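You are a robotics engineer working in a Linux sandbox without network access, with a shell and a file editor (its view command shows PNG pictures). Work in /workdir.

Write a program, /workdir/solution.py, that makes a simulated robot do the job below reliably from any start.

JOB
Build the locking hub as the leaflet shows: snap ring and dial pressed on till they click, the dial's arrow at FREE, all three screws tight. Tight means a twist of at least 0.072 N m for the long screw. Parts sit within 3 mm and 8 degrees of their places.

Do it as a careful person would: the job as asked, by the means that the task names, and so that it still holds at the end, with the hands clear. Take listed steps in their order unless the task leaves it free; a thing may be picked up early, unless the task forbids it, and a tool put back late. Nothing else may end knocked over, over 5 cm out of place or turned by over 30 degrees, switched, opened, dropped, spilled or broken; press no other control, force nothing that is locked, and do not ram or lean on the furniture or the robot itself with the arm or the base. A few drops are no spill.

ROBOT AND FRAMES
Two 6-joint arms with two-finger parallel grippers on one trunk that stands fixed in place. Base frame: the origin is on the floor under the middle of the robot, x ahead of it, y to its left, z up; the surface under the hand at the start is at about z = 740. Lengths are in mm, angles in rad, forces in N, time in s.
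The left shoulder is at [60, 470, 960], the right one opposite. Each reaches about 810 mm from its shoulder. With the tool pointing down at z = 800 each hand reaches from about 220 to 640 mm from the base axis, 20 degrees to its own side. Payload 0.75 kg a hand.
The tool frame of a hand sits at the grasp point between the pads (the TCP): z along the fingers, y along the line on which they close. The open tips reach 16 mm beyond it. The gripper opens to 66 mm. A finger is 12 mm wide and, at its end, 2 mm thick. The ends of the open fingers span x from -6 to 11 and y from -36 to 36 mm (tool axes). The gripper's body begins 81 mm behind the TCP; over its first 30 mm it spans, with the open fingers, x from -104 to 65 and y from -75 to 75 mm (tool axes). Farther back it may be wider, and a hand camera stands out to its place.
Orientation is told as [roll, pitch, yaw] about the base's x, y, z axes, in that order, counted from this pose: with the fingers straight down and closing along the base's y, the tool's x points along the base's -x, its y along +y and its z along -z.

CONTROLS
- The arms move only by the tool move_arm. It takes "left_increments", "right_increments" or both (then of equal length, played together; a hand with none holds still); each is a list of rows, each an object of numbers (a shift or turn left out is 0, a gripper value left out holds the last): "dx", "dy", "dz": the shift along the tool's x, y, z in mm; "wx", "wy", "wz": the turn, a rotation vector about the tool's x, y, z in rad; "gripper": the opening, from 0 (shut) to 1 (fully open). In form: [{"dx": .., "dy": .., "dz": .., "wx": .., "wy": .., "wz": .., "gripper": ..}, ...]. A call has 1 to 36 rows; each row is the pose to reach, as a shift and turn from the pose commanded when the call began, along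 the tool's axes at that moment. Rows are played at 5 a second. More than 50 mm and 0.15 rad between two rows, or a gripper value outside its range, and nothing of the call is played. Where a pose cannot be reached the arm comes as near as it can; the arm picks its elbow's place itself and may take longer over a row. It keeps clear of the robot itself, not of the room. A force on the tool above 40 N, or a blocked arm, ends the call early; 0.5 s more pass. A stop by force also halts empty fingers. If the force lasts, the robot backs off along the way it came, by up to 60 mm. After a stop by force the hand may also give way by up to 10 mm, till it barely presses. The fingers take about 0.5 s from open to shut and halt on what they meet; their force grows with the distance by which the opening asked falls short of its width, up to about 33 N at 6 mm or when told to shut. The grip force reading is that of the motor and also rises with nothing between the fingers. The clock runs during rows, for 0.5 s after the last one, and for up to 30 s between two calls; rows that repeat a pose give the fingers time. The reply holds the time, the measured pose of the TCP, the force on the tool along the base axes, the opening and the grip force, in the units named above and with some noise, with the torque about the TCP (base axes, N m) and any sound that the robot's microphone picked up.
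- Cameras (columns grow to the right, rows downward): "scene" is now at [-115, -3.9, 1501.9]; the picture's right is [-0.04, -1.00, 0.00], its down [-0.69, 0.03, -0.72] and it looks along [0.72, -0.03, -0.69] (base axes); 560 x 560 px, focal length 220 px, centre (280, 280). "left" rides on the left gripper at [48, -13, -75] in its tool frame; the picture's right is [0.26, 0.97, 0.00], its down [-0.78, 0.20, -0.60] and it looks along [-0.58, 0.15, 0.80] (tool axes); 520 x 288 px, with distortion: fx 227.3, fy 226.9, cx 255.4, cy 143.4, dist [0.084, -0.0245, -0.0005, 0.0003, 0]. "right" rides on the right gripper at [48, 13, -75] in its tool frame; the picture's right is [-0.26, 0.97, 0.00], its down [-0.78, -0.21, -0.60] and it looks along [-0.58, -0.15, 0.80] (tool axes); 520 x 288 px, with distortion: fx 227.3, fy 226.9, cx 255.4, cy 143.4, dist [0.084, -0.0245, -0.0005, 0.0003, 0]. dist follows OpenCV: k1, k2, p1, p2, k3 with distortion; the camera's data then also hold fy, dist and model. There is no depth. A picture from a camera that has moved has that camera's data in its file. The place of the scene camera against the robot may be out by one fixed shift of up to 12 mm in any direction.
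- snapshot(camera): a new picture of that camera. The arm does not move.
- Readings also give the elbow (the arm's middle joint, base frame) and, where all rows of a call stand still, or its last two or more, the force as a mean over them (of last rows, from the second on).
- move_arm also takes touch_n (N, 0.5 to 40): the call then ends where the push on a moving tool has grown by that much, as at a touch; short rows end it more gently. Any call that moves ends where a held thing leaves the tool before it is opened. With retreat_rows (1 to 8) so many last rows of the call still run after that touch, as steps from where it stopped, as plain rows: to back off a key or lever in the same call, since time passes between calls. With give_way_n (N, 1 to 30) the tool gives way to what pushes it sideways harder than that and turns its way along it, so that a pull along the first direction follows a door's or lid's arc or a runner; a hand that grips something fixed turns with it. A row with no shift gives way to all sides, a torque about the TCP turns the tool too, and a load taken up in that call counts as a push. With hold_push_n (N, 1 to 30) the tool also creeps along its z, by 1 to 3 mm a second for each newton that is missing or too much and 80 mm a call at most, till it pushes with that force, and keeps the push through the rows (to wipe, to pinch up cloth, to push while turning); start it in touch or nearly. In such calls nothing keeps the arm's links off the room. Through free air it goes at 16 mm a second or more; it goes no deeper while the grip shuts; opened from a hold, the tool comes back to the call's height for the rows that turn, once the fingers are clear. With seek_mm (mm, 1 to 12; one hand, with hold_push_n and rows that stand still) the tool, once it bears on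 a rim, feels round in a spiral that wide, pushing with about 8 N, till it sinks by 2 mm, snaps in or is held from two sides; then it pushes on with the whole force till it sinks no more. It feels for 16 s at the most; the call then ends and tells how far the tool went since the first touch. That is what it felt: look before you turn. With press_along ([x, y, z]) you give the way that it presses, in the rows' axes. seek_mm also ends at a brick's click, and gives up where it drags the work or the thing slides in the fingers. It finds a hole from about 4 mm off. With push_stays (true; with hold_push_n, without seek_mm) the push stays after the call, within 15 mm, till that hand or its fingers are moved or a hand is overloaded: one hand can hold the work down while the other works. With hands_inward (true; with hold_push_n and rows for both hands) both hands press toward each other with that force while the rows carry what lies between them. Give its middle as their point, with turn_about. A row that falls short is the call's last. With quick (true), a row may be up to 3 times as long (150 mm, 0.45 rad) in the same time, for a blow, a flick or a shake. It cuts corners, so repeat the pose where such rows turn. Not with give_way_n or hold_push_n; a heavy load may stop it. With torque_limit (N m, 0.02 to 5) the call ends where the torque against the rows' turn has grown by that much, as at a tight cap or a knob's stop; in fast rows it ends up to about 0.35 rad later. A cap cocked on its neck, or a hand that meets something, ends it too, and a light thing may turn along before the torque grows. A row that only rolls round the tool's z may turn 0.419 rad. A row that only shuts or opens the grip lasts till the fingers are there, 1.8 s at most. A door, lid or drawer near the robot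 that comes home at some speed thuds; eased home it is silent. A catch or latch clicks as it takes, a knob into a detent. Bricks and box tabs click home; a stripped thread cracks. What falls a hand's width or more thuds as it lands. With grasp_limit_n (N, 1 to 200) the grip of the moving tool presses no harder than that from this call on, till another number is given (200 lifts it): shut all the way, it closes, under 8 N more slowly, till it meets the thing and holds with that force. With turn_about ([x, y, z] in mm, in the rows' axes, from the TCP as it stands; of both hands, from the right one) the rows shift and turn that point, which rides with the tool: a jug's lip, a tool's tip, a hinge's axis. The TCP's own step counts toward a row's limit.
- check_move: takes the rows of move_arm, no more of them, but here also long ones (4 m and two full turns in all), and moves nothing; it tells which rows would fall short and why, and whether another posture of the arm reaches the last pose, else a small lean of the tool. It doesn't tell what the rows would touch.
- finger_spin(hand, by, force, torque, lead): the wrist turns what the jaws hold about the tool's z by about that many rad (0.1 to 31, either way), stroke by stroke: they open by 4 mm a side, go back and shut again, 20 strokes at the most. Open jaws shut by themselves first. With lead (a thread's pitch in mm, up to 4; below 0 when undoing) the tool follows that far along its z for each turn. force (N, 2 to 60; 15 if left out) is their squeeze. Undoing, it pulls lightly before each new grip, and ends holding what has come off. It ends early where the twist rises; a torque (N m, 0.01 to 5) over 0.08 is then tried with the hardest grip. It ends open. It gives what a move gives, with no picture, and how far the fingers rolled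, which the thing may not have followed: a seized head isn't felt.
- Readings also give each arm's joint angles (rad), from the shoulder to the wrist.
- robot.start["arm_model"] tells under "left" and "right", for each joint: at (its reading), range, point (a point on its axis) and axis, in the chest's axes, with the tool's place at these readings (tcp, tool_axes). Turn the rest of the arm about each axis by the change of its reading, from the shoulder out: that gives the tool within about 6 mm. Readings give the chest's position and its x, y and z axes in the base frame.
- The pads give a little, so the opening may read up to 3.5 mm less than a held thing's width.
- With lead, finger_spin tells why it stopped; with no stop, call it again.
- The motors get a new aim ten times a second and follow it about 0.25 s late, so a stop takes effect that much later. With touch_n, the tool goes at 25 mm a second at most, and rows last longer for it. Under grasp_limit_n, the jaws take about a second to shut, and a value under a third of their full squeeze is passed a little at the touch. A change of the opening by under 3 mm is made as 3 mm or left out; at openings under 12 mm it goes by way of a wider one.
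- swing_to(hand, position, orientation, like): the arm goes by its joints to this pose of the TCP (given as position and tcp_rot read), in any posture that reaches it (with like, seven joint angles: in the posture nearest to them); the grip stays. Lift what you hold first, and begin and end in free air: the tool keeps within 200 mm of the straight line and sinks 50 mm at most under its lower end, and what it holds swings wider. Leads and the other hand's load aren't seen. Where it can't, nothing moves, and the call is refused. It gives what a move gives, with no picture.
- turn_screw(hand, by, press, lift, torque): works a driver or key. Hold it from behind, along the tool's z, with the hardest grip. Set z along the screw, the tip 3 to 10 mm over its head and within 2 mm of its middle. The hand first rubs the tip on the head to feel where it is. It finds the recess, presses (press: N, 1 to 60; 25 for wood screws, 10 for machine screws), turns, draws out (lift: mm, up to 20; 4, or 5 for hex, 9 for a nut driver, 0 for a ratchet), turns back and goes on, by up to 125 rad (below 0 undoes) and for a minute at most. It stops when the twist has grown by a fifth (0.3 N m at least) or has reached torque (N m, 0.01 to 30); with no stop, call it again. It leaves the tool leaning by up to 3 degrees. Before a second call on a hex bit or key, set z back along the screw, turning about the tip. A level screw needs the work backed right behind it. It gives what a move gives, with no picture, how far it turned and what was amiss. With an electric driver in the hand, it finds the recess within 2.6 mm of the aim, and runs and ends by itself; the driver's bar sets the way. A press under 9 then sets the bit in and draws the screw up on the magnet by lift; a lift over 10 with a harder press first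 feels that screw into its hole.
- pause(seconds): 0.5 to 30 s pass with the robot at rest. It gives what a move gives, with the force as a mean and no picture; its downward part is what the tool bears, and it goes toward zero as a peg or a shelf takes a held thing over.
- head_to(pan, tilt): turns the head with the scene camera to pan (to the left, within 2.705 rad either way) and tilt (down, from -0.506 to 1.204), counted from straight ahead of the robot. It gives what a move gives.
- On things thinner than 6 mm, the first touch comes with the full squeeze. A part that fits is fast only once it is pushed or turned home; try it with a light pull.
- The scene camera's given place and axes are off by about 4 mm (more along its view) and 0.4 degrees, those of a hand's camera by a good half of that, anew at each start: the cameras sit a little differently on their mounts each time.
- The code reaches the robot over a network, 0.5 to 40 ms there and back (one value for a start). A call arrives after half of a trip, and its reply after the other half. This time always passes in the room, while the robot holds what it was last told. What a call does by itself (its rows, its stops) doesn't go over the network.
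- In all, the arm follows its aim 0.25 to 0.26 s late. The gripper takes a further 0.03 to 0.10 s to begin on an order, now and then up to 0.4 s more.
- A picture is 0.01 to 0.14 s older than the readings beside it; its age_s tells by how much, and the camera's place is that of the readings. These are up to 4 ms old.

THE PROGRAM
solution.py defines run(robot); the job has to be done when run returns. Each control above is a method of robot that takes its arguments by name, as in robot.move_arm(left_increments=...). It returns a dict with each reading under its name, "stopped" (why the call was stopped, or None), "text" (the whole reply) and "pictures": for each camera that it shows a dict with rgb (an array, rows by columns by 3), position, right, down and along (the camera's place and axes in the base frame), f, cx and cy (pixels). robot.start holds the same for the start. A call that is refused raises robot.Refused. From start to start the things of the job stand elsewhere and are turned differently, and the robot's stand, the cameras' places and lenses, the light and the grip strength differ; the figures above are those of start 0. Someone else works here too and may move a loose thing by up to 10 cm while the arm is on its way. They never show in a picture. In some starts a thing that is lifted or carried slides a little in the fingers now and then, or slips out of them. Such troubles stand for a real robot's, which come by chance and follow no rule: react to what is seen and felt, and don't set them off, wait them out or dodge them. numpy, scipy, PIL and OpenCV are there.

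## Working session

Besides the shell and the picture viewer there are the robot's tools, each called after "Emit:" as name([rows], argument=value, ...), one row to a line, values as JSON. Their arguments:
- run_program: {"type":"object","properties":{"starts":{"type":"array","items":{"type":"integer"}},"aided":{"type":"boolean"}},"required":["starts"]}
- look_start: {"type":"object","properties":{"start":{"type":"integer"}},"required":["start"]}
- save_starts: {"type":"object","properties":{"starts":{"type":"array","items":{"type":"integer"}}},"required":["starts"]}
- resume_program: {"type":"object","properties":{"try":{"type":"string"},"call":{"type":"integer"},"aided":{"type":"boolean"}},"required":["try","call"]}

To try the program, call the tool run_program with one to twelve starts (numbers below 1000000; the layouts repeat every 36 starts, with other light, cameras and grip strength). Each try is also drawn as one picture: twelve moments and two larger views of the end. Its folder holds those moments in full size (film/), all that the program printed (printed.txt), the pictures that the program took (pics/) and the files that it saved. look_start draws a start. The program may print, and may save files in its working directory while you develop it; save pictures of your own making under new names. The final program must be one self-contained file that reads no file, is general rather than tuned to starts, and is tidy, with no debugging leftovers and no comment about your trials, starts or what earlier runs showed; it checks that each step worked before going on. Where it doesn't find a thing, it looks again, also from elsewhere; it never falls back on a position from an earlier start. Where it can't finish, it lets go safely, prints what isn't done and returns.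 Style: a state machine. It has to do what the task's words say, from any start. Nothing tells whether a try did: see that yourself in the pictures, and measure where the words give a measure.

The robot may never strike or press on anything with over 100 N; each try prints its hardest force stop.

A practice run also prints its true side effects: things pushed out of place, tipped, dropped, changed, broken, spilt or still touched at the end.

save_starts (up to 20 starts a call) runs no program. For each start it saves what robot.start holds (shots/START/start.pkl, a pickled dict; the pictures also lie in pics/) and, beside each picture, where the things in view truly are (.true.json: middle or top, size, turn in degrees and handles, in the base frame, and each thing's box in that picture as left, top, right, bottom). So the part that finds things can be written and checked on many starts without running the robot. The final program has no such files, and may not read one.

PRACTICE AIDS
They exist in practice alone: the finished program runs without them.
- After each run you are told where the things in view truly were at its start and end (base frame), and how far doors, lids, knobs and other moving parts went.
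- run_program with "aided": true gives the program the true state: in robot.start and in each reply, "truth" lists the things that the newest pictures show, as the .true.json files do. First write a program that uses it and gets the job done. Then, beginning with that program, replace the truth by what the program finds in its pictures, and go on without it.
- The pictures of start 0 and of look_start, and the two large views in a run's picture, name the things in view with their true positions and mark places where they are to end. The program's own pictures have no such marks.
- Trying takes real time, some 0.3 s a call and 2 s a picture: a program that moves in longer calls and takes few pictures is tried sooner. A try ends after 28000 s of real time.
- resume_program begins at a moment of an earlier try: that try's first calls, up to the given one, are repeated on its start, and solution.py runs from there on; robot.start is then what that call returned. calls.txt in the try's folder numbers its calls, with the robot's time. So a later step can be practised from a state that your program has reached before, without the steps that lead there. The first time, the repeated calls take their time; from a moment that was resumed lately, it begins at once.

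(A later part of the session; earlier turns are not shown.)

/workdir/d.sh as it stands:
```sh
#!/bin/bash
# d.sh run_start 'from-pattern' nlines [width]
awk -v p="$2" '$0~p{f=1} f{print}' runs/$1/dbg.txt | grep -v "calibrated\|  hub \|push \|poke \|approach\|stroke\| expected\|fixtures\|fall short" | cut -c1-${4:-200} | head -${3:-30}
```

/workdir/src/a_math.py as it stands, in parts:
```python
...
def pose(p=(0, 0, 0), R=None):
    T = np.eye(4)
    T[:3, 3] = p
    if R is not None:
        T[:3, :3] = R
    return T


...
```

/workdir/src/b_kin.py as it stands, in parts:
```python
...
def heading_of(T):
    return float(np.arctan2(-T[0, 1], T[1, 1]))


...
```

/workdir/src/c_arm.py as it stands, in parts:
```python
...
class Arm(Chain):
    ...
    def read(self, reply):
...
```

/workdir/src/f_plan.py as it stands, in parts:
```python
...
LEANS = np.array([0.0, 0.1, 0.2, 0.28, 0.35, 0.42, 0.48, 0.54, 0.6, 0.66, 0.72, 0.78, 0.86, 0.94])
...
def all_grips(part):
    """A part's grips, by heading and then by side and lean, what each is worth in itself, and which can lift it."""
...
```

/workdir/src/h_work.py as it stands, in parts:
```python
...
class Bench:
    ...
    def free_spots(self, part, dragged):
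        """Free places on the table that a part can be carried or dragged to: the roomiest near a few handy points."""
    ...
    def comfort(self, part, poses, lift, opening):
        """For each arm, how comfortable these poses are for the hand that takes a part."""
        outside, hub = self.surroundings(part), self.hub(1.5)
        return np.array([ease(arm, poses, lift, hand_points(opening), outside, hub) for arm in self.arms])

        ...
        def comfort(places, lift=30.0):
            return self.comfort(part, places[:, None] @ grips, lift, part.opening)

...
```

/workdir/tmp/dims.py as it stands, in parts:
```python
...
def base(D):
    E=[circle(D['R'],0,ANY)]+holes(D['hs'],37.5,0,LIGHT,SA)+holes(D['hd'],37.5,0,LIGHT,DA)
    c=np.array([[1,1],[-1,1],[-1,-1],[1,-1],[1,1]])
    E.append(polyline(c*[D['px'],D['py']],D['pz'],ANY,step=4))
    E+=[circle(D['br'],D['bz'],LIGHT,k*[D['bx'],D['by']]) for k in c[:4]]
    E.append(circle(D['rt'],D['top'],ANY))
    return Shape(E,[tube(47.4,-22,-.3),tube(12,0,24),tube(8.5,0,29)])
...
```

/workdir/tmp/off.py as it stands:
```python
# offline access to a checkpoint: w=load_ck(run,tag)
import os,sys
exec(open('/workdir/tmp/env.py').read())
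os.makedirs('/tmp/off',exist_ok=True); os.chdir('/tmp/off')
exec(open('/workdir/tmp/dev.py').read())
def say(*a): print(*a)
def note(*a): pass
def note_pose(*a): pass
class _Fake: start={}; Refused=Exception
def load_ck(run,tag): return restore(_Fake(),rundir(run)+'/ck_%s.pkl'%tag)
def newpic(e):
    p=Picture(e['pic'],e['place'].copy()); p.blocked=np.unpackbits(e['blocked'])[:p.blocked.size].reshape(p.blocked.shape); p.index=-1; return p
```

View /workdir/tmp/v.png

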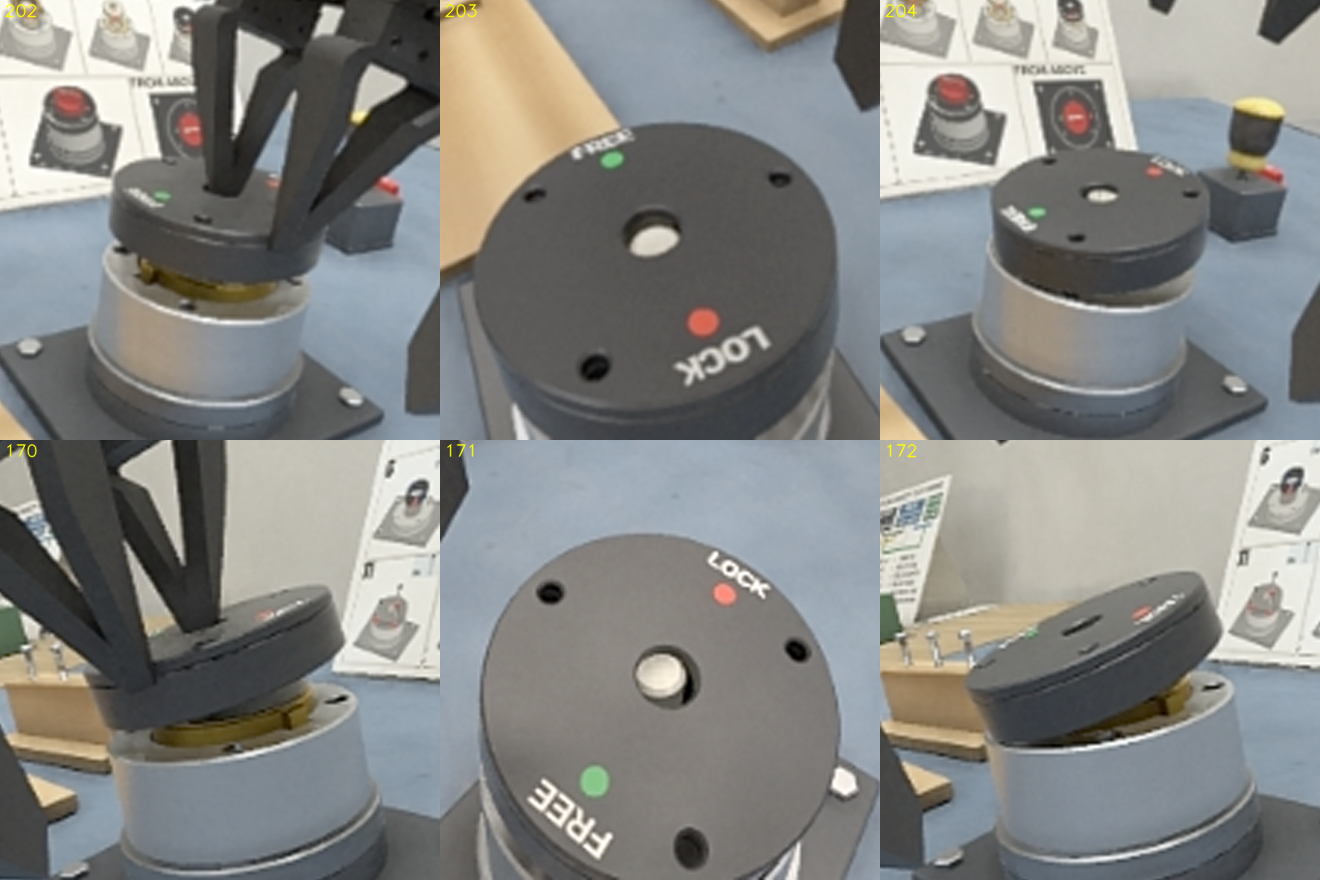

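```bash
cd /workdir; export OMP_NUM_THREADS=1 OPENBLAS_NUM_THREADS=1; cat > tmp/t8.py <<'E'
exec(open('/workdir/tmp/off.py').read())
def say(*a): pass
for tag in ('c9','c6','c0'):
    w=load_ck('053_start4',tag); part=w.parts[9]
    grips,worth,lifts=all_grips(part)
    if tag=='c9': print(part.pose[:3,3], w.base.pose[:3,3], [a.offsets[6:] for a in w.arms])
    for lift in (25,0):
        here=w.comfort(part,part.pose@grips,lift,part.opening)
        for s in (0,1):
            print(tag,'lift',lift,w.arms[s].side,[(round(np.degrees(heading_of(part.pose@grips[h,j]))),j//14,LEANS[j%14],round(here[s,h,j],1)) for h,j in np.argwhere(here[s]>=0)][:9])
    print('dragged',[s[:2,3] for s in w.free_spots(part,True)])
E
python3 tmp/t8.py | sed 's/np.float64//g; s/np.int64//g; s/[() ]//g' | cut -c1-220; grep "PLAN hub cover" runs/053_start4/dbg.txt | cut -c1-150;  ./d.sh 053_start17 '== c10 ' 200 190 | grep -v "hand pics\|sought" | sed 's/cams.*TRUE/TRUE/; s/hub \[.*off/off/' | sed -n '1,16p'; grep "poke" runs/053_start17/dbg.txt | tail -6
```

```text
[627.064.1740.29][497.12-16.7770.][array[-0.17,0.5,6.19],array[5.22,-2.17,5.7]]
c9lift25left[]
c9lift25right[]
c9lift0left[]
c9lift0right[]
dragged[array[590.,-235.],array[590.,-190.],array[620.,-10.],array[620.,20.],array[620.,50.],array[620.,65.]]
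c6lift25left[-53,1,0.86,1.2,-53,1,0.94,1.4,-33,0,0.86,0.9,-23,0,0.94,1.4]
c6lift25right[]
c6lift0left[-53,1,0.86,1.2,-53,1,0.94,1.4,-33,0,0.86,0.9,-23,0,0.94,1.4]
c6lift0right[]
dragged[array[620.,-55.],array[620.,-10.],array[620.,20.],array[620.,50.],array[620.,65.]]
c0lift25left[-53,1,0.86,1.2,-53,1,0.94,1.4,-33,0,0.86,0.9,-23,0,0.94,1.4]
c0lift25right[47,0,0.86,1.1]
c0lift0left[-53,1,0.86,1.2,-53,1,0.94,1.4,-33,0,0.86,0.9,-23,0,0.94,1.4]
c0lift0right[47,0,0.86,1.1]
dragged[array[620.,-55.],array[620.,-10.],array[620.,20.],array[620.,50.],array[620.,65.]]
PLAN hub cover left worth -0.67 at [627.   6. 740.] tilt 0.00 lean 0.94 heading -62 turn 90 [620.  50.] True t 831
== c10 call 753 t 938 real 1611
PLAN hub dial right worth 1.84 at [ 491. -191.  740.] tilt 0.02 lean 0.00 heading 174 turn 0 None False t 938
  first pic 196 score 0.95 [ 0.9 -1.1  0.2 -0.2  0.7  0.1] TRUE 491 -189 z740..765 yaw 194 tilt 0
  second pic 197 score [0.94 0.81] [ 0.2  0.8  0.1  0.   0.1 -0.3] [ 489.94 -190.65  740.8 ]
  miss [0.1  0.12 0.1 ]
  width 50.7 force 33.2
== h10 call 769 t 965 real 1638
    off [-0.5 -1.3 69.4 -0.3 -0.4 -0.4] TRUE 446 -66 z838..865 yaw 0 tilt 1
    off [ 0.1 -0.  58.2 -0.5 -1.7  0.7] TRUE 446 -64 z826..853 yaw 1 tilt 2
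== i10 call 786 t 994 real 1690
  inspect pics [204, 205] part [0.84 0.83] off [-0.4  0.1  3.6 -0.9 -0.8  0.3] TRUE 446 -65 z826..851 yaw 1 tilt 0
== n10 call 793 t 1002 real 1710
  JUDGE not seated [-0.4  0.1  3.6 -0.9 -0.8  0.3]
  [804] TEXT: heard: snap
  inspect pics [206, 207] part [0.85 0.85] off [-1.  -0.3  2.5 -0.8 -1.   0.6] TRUE 446 -65 z824..849 yaw 1 tilt 0
== n10 call 810 t 1021 real 1753
    poke 8 [-0.18 -0.48 -1.85] F [9. 0. 5.] 
    poke 8 [-0.61  0.28 -1.03] F [-2. -0. -0.] 
    poke 8 [ 0.58  0.3  -1.  ] F [4. 0. 1.] 
    poke 8 [-0.28 -0.17 -1.31] F [13. -1.  4.] 
    poke 8 [-0.66  0.37 -1.03] F [1. 0. 1.] 
    poke 8 [-0.59  0.33 -0.1 ] F [5. 0. 3.] 
```

```bash
cd /workdir; awk '/== c4 /{f=1} f' runs/053_start5/dbg.txt | grep -v "calibrated\|  hub \|push \|poke \| expected\|fixtures\|hand pics\|sought" | sed 's/cams.*TRUE/TRUE/; s/hub \[.*off/off/' | cut -c1-200 | head -24; grep "PLAN dowel\|sought dowel" runs/053_start5/dbg.txt | cut -c1-140
```

```text
== c4 call 412 t 523 real 1045
PLAN snap ring left worth 2.21 at [345. 235. 764.] tilt 0.00 lean 0.42 heading -125 turn 40 None False t 523
  first pic 103 score 0.75 [-0.9  0.7  2.1 -0.1  0.1  0. ] TRUE 344 231 z764..770 yaw -36 tilt 0
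  second pic 104 score [0.75 0.85] [ 0.   0.1  0.2  0.2  0.1 -0.1] [344.78 235.67 766.31]
   approach 0 [-0.57 -0.26  0.54]
  miss [ 0.06 -0.12 -0.49]
  width 27.4 force 33.0
== h4 call 426 t 542 real 1062
    off [-0.3  0.3 45.3  0.2 -0.7 -0.1] TRUE 495 -15 z814..820 yaw 41 tilt 0
    off [-0.5  0.5 43.7  0.1 -0.9 -0.1] TRUE 495 -15 z812..818 yaw 41 tilt 0
   approach 3 [-0.22  0.18  0.46]
    stroke [ 0.85  0.48 -1.9 ]
    off [-0.2  0.5 30.5 10.4  0.2 -0.2] TRUE 496 -16 z796..808 yaw 40 tilt 11
   approach 0 [-0.05  0.01  0.  ]
    stroke [ 0.78 -0.14 -1.3 ]
    off [-0.2 -0.1 29.7 13.4  0.4  0.2] TRUE 496 -16 z795..808 yaw 41 tilt 15
   approach 0 [-0.5   0.14 -0.63]
    stroke [ 1.02  0.15 -1.67]
    off [-0.  -0.1 29.9 13.3  1.   0.5] TRUE 496 -16 z795..809 yaw 40 tilt 15
  [461] TEXT: left hand out of reach, approached as far as the arm can: row 1 (row 1: the arm can't take that pose from this posture; short by 12.0 mm and 0.087 rad)
TROUBLE Trouble the hand met something on its way down in insert setbacks 0 t 582
== h4 call 466 t 589 real 1139
    off [ 0.   5.4 43.2  5.3  0.5 -0.2] TRUE 496 -15 z814..821 yaw 36 tilt 2
    off [-0.2  5.8 43.6  5.9  0.9 -0.2] TRUE 496 -16 z814..821 yaw 36 tilt 2
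 sought dowel pin 1.00 0 (array([389., 159., 753.]), 0) 
 sought dowel pin 0.83 3 (array([552.,  35., 749.]), 90) 
PLAN dowel pin left worth 2.21 at [389. 159. 752.] tilt 0.01 lean 0.42 heading -176 turn 140 None False t 194
PLAN dowel pin left worth 1.07 at [310. 244. 744.] tilt 1.57 lean 1.57 heading -34 turn 70 [345.58 147.56] False t 283
PLAN dowel pin right worth 2.26 at [346. 147. 744.] tilt 1.57 lean 0.77 heading 36 turn 90 None False t 320
```

```bash
cd /workdir; wc -l src/*.py; cat b.sh d.sh
```

```text
   123 src/a_math.py
   109 src/b_kin.py
   221 src/c_arm.py
    84 src/d_camera.py
   284 src/d_fit.py
   149 src/e_shapes.py
   172 src/f_plan.py
   362 src/h_work.py
   272 src/i_survey.py
   575 src/k_job.py
  2351 total
#!/bin/bash
# dev build: ./b.sh tmp/xN.py
cd /workdir; cat src/*.py tmp/dev.py "$@" > solution.py; python3 -m py_compile solution.py && echo built
#!/bin/bash
# d.sh run_start 'from-pattern' nlines [width]
awk -v p="$2" '$0~p{f=1} f{print}' runs/$1/dbg.txt | grep -v "calibrated\|  hub \|push \|poke \|approach\|stroke\| expected\|fixtures\|fall short" | cut -c1-${4:-200} | head -${3:-30}
```

```bash
cd /workdir; cat src/a_math.py src/b_kin.py src/c_arm.py
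```

```text
from itertools import product

import cv2
import numpy as np
from scipy import ndimage
from scipy.optimize import least_squares
from scipy.spatial.distance import cdist
from scipy.spatial.transform import Rotation

UP = np.array([0.0, 0.0, 1.0])
TABLE = 740.0


# ---------------------------------------------------------------- geometry

def rot_x(a):
    c, s = np.cos(a), np.sin(a)
    return np.array([[1.0, 0, 0], [0, c, -s], [0, s, c]])


def rot_y(a):
    c, s = np.cos(a), np.sin(a)
    return np.array([[c, 0, s], [0, 1.0, 0], [-s, 0, c]])


def rot_z(a):
    c, s = np.cos(a), np.sin(a)
    return np.array([[c, -s, 0], [s, c, 0], [0, 0, 1.0]])


def rot_exp(w):
    return cv2.Rodrigues(np.asarray(w, float))[0]


def rot_log(R):
    return Rotation.from_matrix(R).as_rotvec()


def pose(p=(0, 0, 0), R=None):
    T = np.eye(4)
    T[:3, 3] = p
    if R is not None:
        T[:3, :3] = R
    return T


def inv(T):
    return pose(-T[:3, :3].T @ T[:3, 3], T[:3, :3].T)


def apply(T, P):
    return np.asarray(P, float) @ T[:3, :3].T + T[:3, 3]


def carry(T, P):
    """Points in each of many poses."""
    return np.einsum("...ij,pj->...pi", T[..., :3, :3], P[:, :3]) + T[..., None, :3, 3]


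def shifted(T, d):
    T = T.copy()
    T[..., :3, 3] += d
    return T


def twist(x):
    """The small motion given by a shift and a rotation vector."""
    return pose(x[:3], rot_exp(x[3:]))


def untwist(T):
    return np.r_[T[:3, 3], rot_log(T[:3, :3])]


def adjoint(T):
    """Carries small motions from the axes of frame T into the axes that T is given in."""
    R = T[:3, :3]
    return np.block([[R, np.cross(T[:3, 3], R.T).T], [np.zeros((3, 3)), R]])


def wrap(a, period=2 * np.pi):
    return (a + period / 2) % period - period / 2


def unit(v):
    return v / np.maximum(np.linalg.norm(v, axis=-1, keepdims=True), 1e-9)


def norm(v):
    return float(np.linalg.norm(v))


def ranked(options):
    """The choices of (cost, choice) pairs, the cheapest first."""
    return [choice for _, choice in sorted(options, key=lambda option: option[0])]


def best_of(options):
    """Of (score, choice) pairs, the one that scores highest."""
    return max(options, key=lambda option: option[0], default=(0.0, None))


def polar(r, angle, z=0.0):
    return np.array([r * np.cos(angle), r * np.sin(angle), z])


def yaw_of(T):
    return float(np.arctan2(T[1, 0] - T[0, 1], T[0, 0] + T[1, 1]))


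def tilt_of(T):
    return float(np.arccos(np.clip(T[2, 2], -1, 1)))


def lying(T):
    return tilt_of(T) > 1.0


def turn_between(a, b):
    """The shortest rotation that takes direction a to direction b."""
    axis = np.cross(a, b)
    return rot_exp(unit(axis) * np.arctan2(norm(axis), a @ b))



# ---------------------------------------------------------------- kinematics

TOOL_DOWN = np.diag([-1.0, 1.0, -1.0])
UPPER_ARM = np.array([59.55, 0.0, 300.0])
FOREARM = 300.0
HAND = 199.75
FULL_STRETCH = 598.0
EASY_LOW = np.array([-2.9, -1.7, 0.2, -2.6, 0.2, -2.93])
EASY_HIGH = np.array([2.9, 1.19, 2.98, 2.6, 2.08, 2.93])
WRIST_SAG = 8e-3
STIFFNESS = np.array([60.0, 280.0, 270.0, 55.0, 110.0, 6.0])


def tool_axes(heading, lean):
    """Fingers pointing down and, by `lean`, forward along `heading`; they close on a level line."""
    return rot_z(heading) @ rot_y(-lean) @ TOOL_DOWN


def heading_of(T):
    return float(np.arctan2(-T[0, 1], T[1, 1]))


class Chain:
    """The joints of one arm.

    `offsets` holds what the six readings and the shoulder's place are out by, and `trim` the small motion
    that is still to be added where the hand is at work.
    """

    def __init__(self, side):
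        self.sign = 1.0 if side == "right" else -1.0
        self.shoulder = np.array([60.0, -470.0 * self.sign, 960.0])
        self.offsets, self.trim = np.zeros(9), np.eye(4)

    def nominal(self, q):
        A = rot_z(self.sign * q[0]) @ rot_y(q[1])
        elbow = self.shoulder + A @ UPPER_ARM
        A = A @ rot_y(q[2])
        wrist = elbow + FOREARM * A[:, 2]
        A = A @ rot_z(self.sign * q[3]) @ rot_y(q[4]) @ rot_z(self.sign * q[5])
        return pose(wrist + HAND * A[:, 2], A)

    def solve(self, T):
        """The joints that give nominal poses, or the stretched arm that comes nearest to them."""
        x, y, z = np.moveaxis(T[..., :3, 3] - HAND * T[..., :3, 2] - self.shoulder, -1, 0)
        upper, bend, d = norm(UPPER_ARM), np.arctan2(UPPER_ARM[0], UPPER_ARM[2]), np.sqrt(x * x + y * y + z * z)
        lift = np.arccos(np.clip((upper ** 2 + d * d - FOREARM ** 2) / (2 * upper * d), -1, 1))
        q0, q1 = np.arctan2(y, x), np.arctan2(np.hypot(x, y), z) - lift - bend
        q2 = np.arccos(np.clip((d * d - upper ** 2 - FOREARM ** 2) / (2 * upper * FOREARM), -1, 1)) + bend
        c, s, cc, ss = np.cos(q0), np.sin(q0), np.cos(q1 + q2), np.sin(q1 + q2)
        forearm = np.array([[c * cc, s * cc, -ss], [-s, c, 0 * c], [c * ss, s * ss, cc]])
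        M = np.einsum("ik...,...kj->ij...", forearm, T[..., :3, :3])
        return np.stack([self.sign * q0, q1, q2, self.sign * np.arctan2(M[1, 2], M[0, 2]),
                         np.arccos(np.clip(M[2, 2], -1, 1)), self.sign * np.arctan2(M[2, 1], -M[2, 0])], -1)

    def error(self, q):
        """True joints less read joints: the offsets, and the wrist giving under the hand's weight."""
        A = rot_y(q[1] + q[2]) @ rot_z(self.sign * q[3])
        moment = np.cross(A @ [np.sin(q[4]), 0, np.cos(q[4])], -UP)
        sag = WRIST_SAG * np.array([0, 0, 0, self.sign * moment @ A[:, 2], moment @ A[:, 1], 0])
        return self.offsets[:6] + sag

    def true_pose(self, q):
        return self.trim @ shifted(self.nominal(q + self.error(q)), self.offsets[6:])

    def joints(self, T):
        """The joint readings at which the tool truly has this pose."""
        q = self.solve(shifted(inv(self.trim) @ T, -self.offsets[6:]))
        return q - self.error(q - self.offsets[:6])

    def strain(self, q, point, force, torque):
        """How far the motors' aims must lead the joints to bear on a point of the tool (N and N m, base axes)."""
        T, load = self.nominal(q), np.zeros(6)
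        for joint, nudge in enumerate(1e-5 * np.eye(6)):
            S = self.nominal(q + nudge)
            load[joint] = (apply(S, point) - apply(T, point)) @ force / 1000 + rot_log(S[:3, :3] @ T[:3, :3].T) @ torque
        return load / 1e-5 / STIFFNESS

    def azimuth(self, point):
        return float(np.arctan2(point[1] - self.shoulder[1], point[0] - self.shoulder[0]))

    def stretch(self, T):
        return np.linalg.norm(T[..., :3, 3] - HAND * T[..., :3, 2] - self.shoulder - self.offsets[6:], axis=-1)

    def slack(self, T):
        """How far poses lie within the arm's easy range, in mm; below zero they lie outside."""
        q, stretch = self.solve(shifted(T, -self.offsets[6:])) - self.offsets[:6], self.stretch(T)
        joints = np.minimum(q - EASY_LOW, EASY_HIGH - q).min(-1)
        return np.minimum(np.minimum(FULL_STRETCH - stretch, stretch - 190.0), 200.0 * joints)

    def raised(self, T, level):
        """A pose over T at this height at least, drawn toward the shoulder as far as the reach needs."""
        T = shifted(T, UP * max(level - T[2, 3], 0))
        inward = polar(-2.0, self.azimuth(T[:3, 3] - HAND * T[:3, 2]))
        while self.stretch(T) > FULL_STRETCH + 2.0:
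            T = shifted(T, inward)
        return T

    def leant(self, T, point):
        """Pose T, tipped about a point of the tool as far as the reach needs."""
        centre = apply(T, point)
        R = rot_exp(polar(0.01, self.azimuth(centre) - np.pi / 2))
        for _ in range(30):
            if self.stretch(T) < FULL_STRETCH + 3.0:
                break
            T = pose(centre + R @ (T[:3, 3] - centre), R @ T[:3, :3])
        return T


# ---------------------------------------------------------------- arms

OPENING = 66.0
ROW_KEYS = ("dx", "dy", "dz", "wx", "wy", "wz")
FRICTION = np.array([0.0022, 0.014, 0.006, 0.002, 0.003, 0.003])
REVERSAL = np.array([0.0008, 0.004, 0.002, 0.0015, 0.0015, 0.0015])
STICKING = np.array([0.004, 0.018, 0.015, 0.012, 0.015])
OUT_OF_REACH = "out of reach"
PINCH = np.array([3.0, 0.0, 14.0])


class Trouble(Exception):
    """A step did not work out."""


class Arm(Chain):
    """Drives one arm to true poses.

    Each joint trails its motor's aim by a band of friction, so the aim leads in the way that the joint is
    to go. What is left of the miss after a free move goes into `command`, the pose believed commanded.
    """

    def __init__(self, robot, side):
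        super().__init__(side)
        self.robot, self.side = robot, side
        self.mount, self.blank = nominal_mount(self.sign), None
        self.way = np.zeros(6)
        self.held, self.partner, self.heard = None, None, False
        self.rest = pose([300, -400 * self.sign, 980], tool_axes(0.2 * self.sign, 0))
        self.read(robot.start)
        self.goal = self.q.copy()
        self.command = self.nominal(self.q)

    def read(self, reply):
        roll, pitch, yaw = reply[self.side + "_tcp_rot"]
        self.q = self.solve(pose(reply[self.side + "_position"], rot_z(yaw) @ rot_y(pitch) @ rot_x(roll) @ TOOL_DOWN))
        self.tool = self.true_pose(self.q)
        self.width = float(reply[self.side + "_gripper_width"])
        self.squeeze = float(reply[self.side + "_finger_force"])
        self.force = np.array(reply[self.side + "_wrist_force"], float)
        self.reply = reply
        self.heard |= any(line.startswith("heard") and ("snap" in line or "click" in line)
                          for line in reply["text"].splitlines())

    def rows(self, poses):
        """Poses as rows, whose turns run on past half a circle."""
        steps = [np.zeros(6)]
        for T in poses:
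            step = untwist(inv(self.command) @ T)
            other_way = np.r_[step[:3], step[3:] - 2 * np.pi * unit(step[3:])]
            steps.append(min((step, other_way), key=lambda row: norm((row - steps[-1])[3:])))
        return [dict(zip(ROW_KEYS, map(float, step))) for step in steps[1:]]

    def can_follow(self, path):
        """Whether the robot finds a list of joint readings in reach, and clear of itself."""
        rows = self.rows([self.nominal(q) for q in path[::-1 - len(path) // 36][::-1]])
        return "fall short" not in self.robot.check_move(**{self.side + "_increments": rows})["text"]

    def play(self, aims, opening=None, **options):
        """Plays poses as rows; tells why they were stopped, if they were."""
        poses = [self.command]
        for T in aims:
            step = untwist(inv(poses[-1]) @ T)
            n = int(np.ceil(max(norm(step[:3]) / 47.0, norm(step[3:]) / 0.14, 1e-6)))
            poses += [poses[-1] @ twist(step * k / n) for k in range(1, n)] + [T]
        for first in range(1, len(poses), 36):
            chunk = poses[first:first + 36]
            rows = self.rows(chunk)
            if opening is not None:
                rows[0]["gripper"] = float(np.clip(opening / OPENING, 0, 1))
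            self.read(self.robot.move_arm(**{self.side + "_increments": rows}, **options))
            self.partner.read(self.reply)
            self.command = chunk[-1]
            stopped = self.reply["stopped"] or "as far as the arm can" in self.reply["text"] and OUT_OF_REACH
            if stopped:
                self.goal, self.command = self.q.copy(), self.nominal(self.q)
                return stopped
        return None

    def follow(self, path, opening=None, free=True, **options):
        """Runs through a list of joint readings. `free` tells that the tool touches nothing at the end."""
        aims, last = [], self.q if free else self.goal
        for q in path:
            turning = np.where(np.sign(q - last) == self.way, True, abs(q - last) > REVERSAL)
            self.way, last = np.where(turning, np.sign(q - last), self.way), np.where(turning, q, last)
            aims.append(self.nominal(q + FRICTION * self.way))
        self.goal = path[-1]
        stopped = self.play(aims, opening, **options)
        if free and not stopped:
            here, wanted = self.nominal(self.q), self.nominal(self.goal)
            shift, turn = here[:3, 3] - wanted[:3, 3], rot_log(here[:3, :3] @ wanted[:3, :3].T)
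            shift *= 0.5 + 0.5 * abs(shift) / (abs(shift) + 3.0)
            turn *= 0.4 + 0.5 * norm(turn) / (norm(turn) + 0.02)
            self.command = pose(self.command[:3, 3] + shift, rot_exp(turn) @ self.command[:3, :3])
        return stopped

    def line_path(self, start, end, speed):
        """Joint readings along a straight line, `speed` mm apart at most."""
        shift, turn = end[:3, 3] - start[:3, 3], rot_log(start[:3, :3].T @ end[:3, :3])
        n = int(np.ceil(max(norm(shift), 300.0 * norm(turn)) / speed - 1e-6))
        return [self.joints(pose(start[:3, 3] + shift * k / n, start[:3, :3] @ rot_exp(turn * k / n)))
                for k in range(1, n + 1)]

    @staticmethod
    def joint_path(start, end, speed=42.0):
        """Joint readings from one posture to another, easing in and out."""
        n = int(np.ceil((abs(end - start) * [650, 650, 450, 300, 350, 300]).max() / speed)) + 2
        steps = np.cumsum(np.minimum(np.minimum(np.arange(1, n + 1), np.arange(n, 0, -1)), 3.0))
        return [start + (end - start) * s / steps[-1] for s in steps]

    def line(self, T, speed=20.0, opening=None, free=True, **options):
        path = self.line_path(self.tool if free else self.true_pose(self.goal), T, speed)
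        return self.follow(path or [self.joints(T)], opening, free, **options)

    def miss(self, T, point):
        """By how much a point that rides on the tool is off the place where pose T would put it."""
        return apply(self.tool, point) - apply(T, point)

    def lead_in(self, T, point, drop, up):
        """A move of the joints that ends at a pose, coming down with a slight turn so that none of them sticks."""
        centre, turns = apply(T, point), [rot_exp(0.03 * unit(np.array(v) - 1.0)) for v in np.ndindex(3, 3, 3)]
        starts = np.array([pose(centre + up * drop + R @ (T[:3, 3] - centre), R @ T[:3, :3]) for R in turns])
        moves = self.joints(T) - np.array([self.joints(S) for S in starts])
        slip = np.minimum(abs(moves[:, :5]) / STICKING, 1.3)
        overreach = np.maximum(self.stretch(starts) - FULL_STRETCH - 3.0, 0)
        return moves[(slip.min(1) + 0.2 * slip.mean(1) - overreach).argmax()]

    def approach(self, T, point, within, short=3.0, drop=14.0, up=UP):
        """Comes down toward a pose, again and again till a point of the tool stops close over its place.

        Gives the joint readings on this way as a function of the height over the pose.
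        """
        q, move = self.joints(T), self.lead_in(T, point, drop, up)

        def way(height):
            return q - move * height / drop

        for k in range(6):
            if self.follow([way(1.1 * drop)] * 3 + [way(height) for height in np.linspace(drop, short, 6)[1:]]):
                raise Trouble("the hand met something on its way down")
            miss = self.miss(self.true_pose(self.goal), point)
            if norm(miss[:2]) < within + 0.1 * k and abs(miss[2]) < 1.0 + 0.3 * k:
                break
        say('   approach', k, miss @ rot_z(self.azimuth(T[:3, 3])))
        return way

    def sink(self, T, point, until, most):
        """Goes down over a pose till a point of the tool is `until` over its place, or `most` N move it no farther."""
        height, push = self.miss(T, point)[2], 0.0
        while height > until and push <= most:
            if push:
                stopped = self.press(shifted(T, UP * (height - 1.0)), point, -UP * push, rows=2)
            else:
                stopped = self.line(shifted(T, UP * max(height - 6.0, until - 3.0)), 2.5, free=False)
            before, height = height, self.miss(T, point)[2]
            say('    push %.0f' % push, self.miss(T, point) @ rot_z(self.azimuth(T[:3, 3])), 'F', np.round(self.force @ rot_z(self.azimuth(T[:3, 3]))), 'w', self.width, extra(self.reply)[:80])
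            if stopped:
                break
            push = max(push - 3.0, 0.0) if before - height > (0.7 if push else 2.5) else push + 3.0
        return height

    def relax(self):
        """Takes the load off the tool where it stands."""
        self.press(self.tool, PINCH, [0, 0, 0], rows=2)

    def rise(self, by):
        if self.line(self.raised(self.tool, self.tool[2, 3] + by), 6.0):
            raise Trouble("the hand did not come up freely")

    def press(self, T, point, force, torque=(0, 0, 0), rows=1, **options):
        """Aims at a pose, and beyond it by as much as gives this load at a point of the tool and no other."""
        self.goal = self.joints(T)
        lead = FRICTION * self.way + self.strain(self.goal, point, np.array(force, float), np.array(torque, float))
        start, aim = self.solve(self.command), self.goal + lead
        return self.play([self.nominal(start + (aim - start) * k / rows) for k in range(1, rows + 1)], **options)

    def sweep(self, poses, point, force, **options):
        """Runs through poses while a point of the tool bears on something with this force."""
        aims = []
        for q in map(self.joints, poses):
            self.way, self.goal = np.where(abs(q - self.goal) > REVERSAL, np.sign(q - self.goal), self.way), q
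            aims.append(self.nominal(q + FRICTION * self.way + self.strain(q, point, force, np.zeros(3))))
        return self.play(aims, **options)

    def grip(self, opening, rows=3, **options):
        return self.play([self.command] * rows, opening, **options)

    def set_trim(self, trim):
        self.trim = twist(untwist(trim))
        self.tool = self.true_pose(self.q)

    def holds(self):
        """Whether the part that was taken is still between the fingers."""
        return bool(self.held) and self.squeeze > 4.0 and abs(self.width - self.held.width) < 2.0 + 0.1 * self.held.width

    def sees(self, T, P):
        """Which points the camera would see past the open fingers from pose T."""
        return self.blank.clear(self.blank.pixels(apply(inv(T @ self.mount), P)))

    def hulls(self):
        """The corners of the fingers' pieces, and of those of the hand behind them."""
        fingers = [points for hull in FINGER_HULLS for points in on_fingers(hull, self.width)]
        return [apply(self.tool, points) for points in fingers + HAND_HULLS]

    def learn_camera(self):
        """Measures how the camera sits on the hand, by the open fingers in its picture."""
        score, mount = fit_mount(self.robot.snapshot(camera=self.side)["pictures"][self.side], self.sign, self.width)
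        say('mount', self.side, round(score, 2))
        if score > 0.5:
            self.mount = mount
        self.blank = self.look()
        return score > 0.5

    def look(self, *others):
        """A picture from the hand's camera, with its own fingers and these other hands masked."""
        picture = Picture(self.robot.snapshot(camera=self.side)["pictures"][self.side], self.tool @ self.mount, self.side)
        for hull in self.hulls()[:-len(HAND_HULLS)] + [hull for other in others for hull in other.hulls()]:
            picture.cover(hull)
        return picture
```

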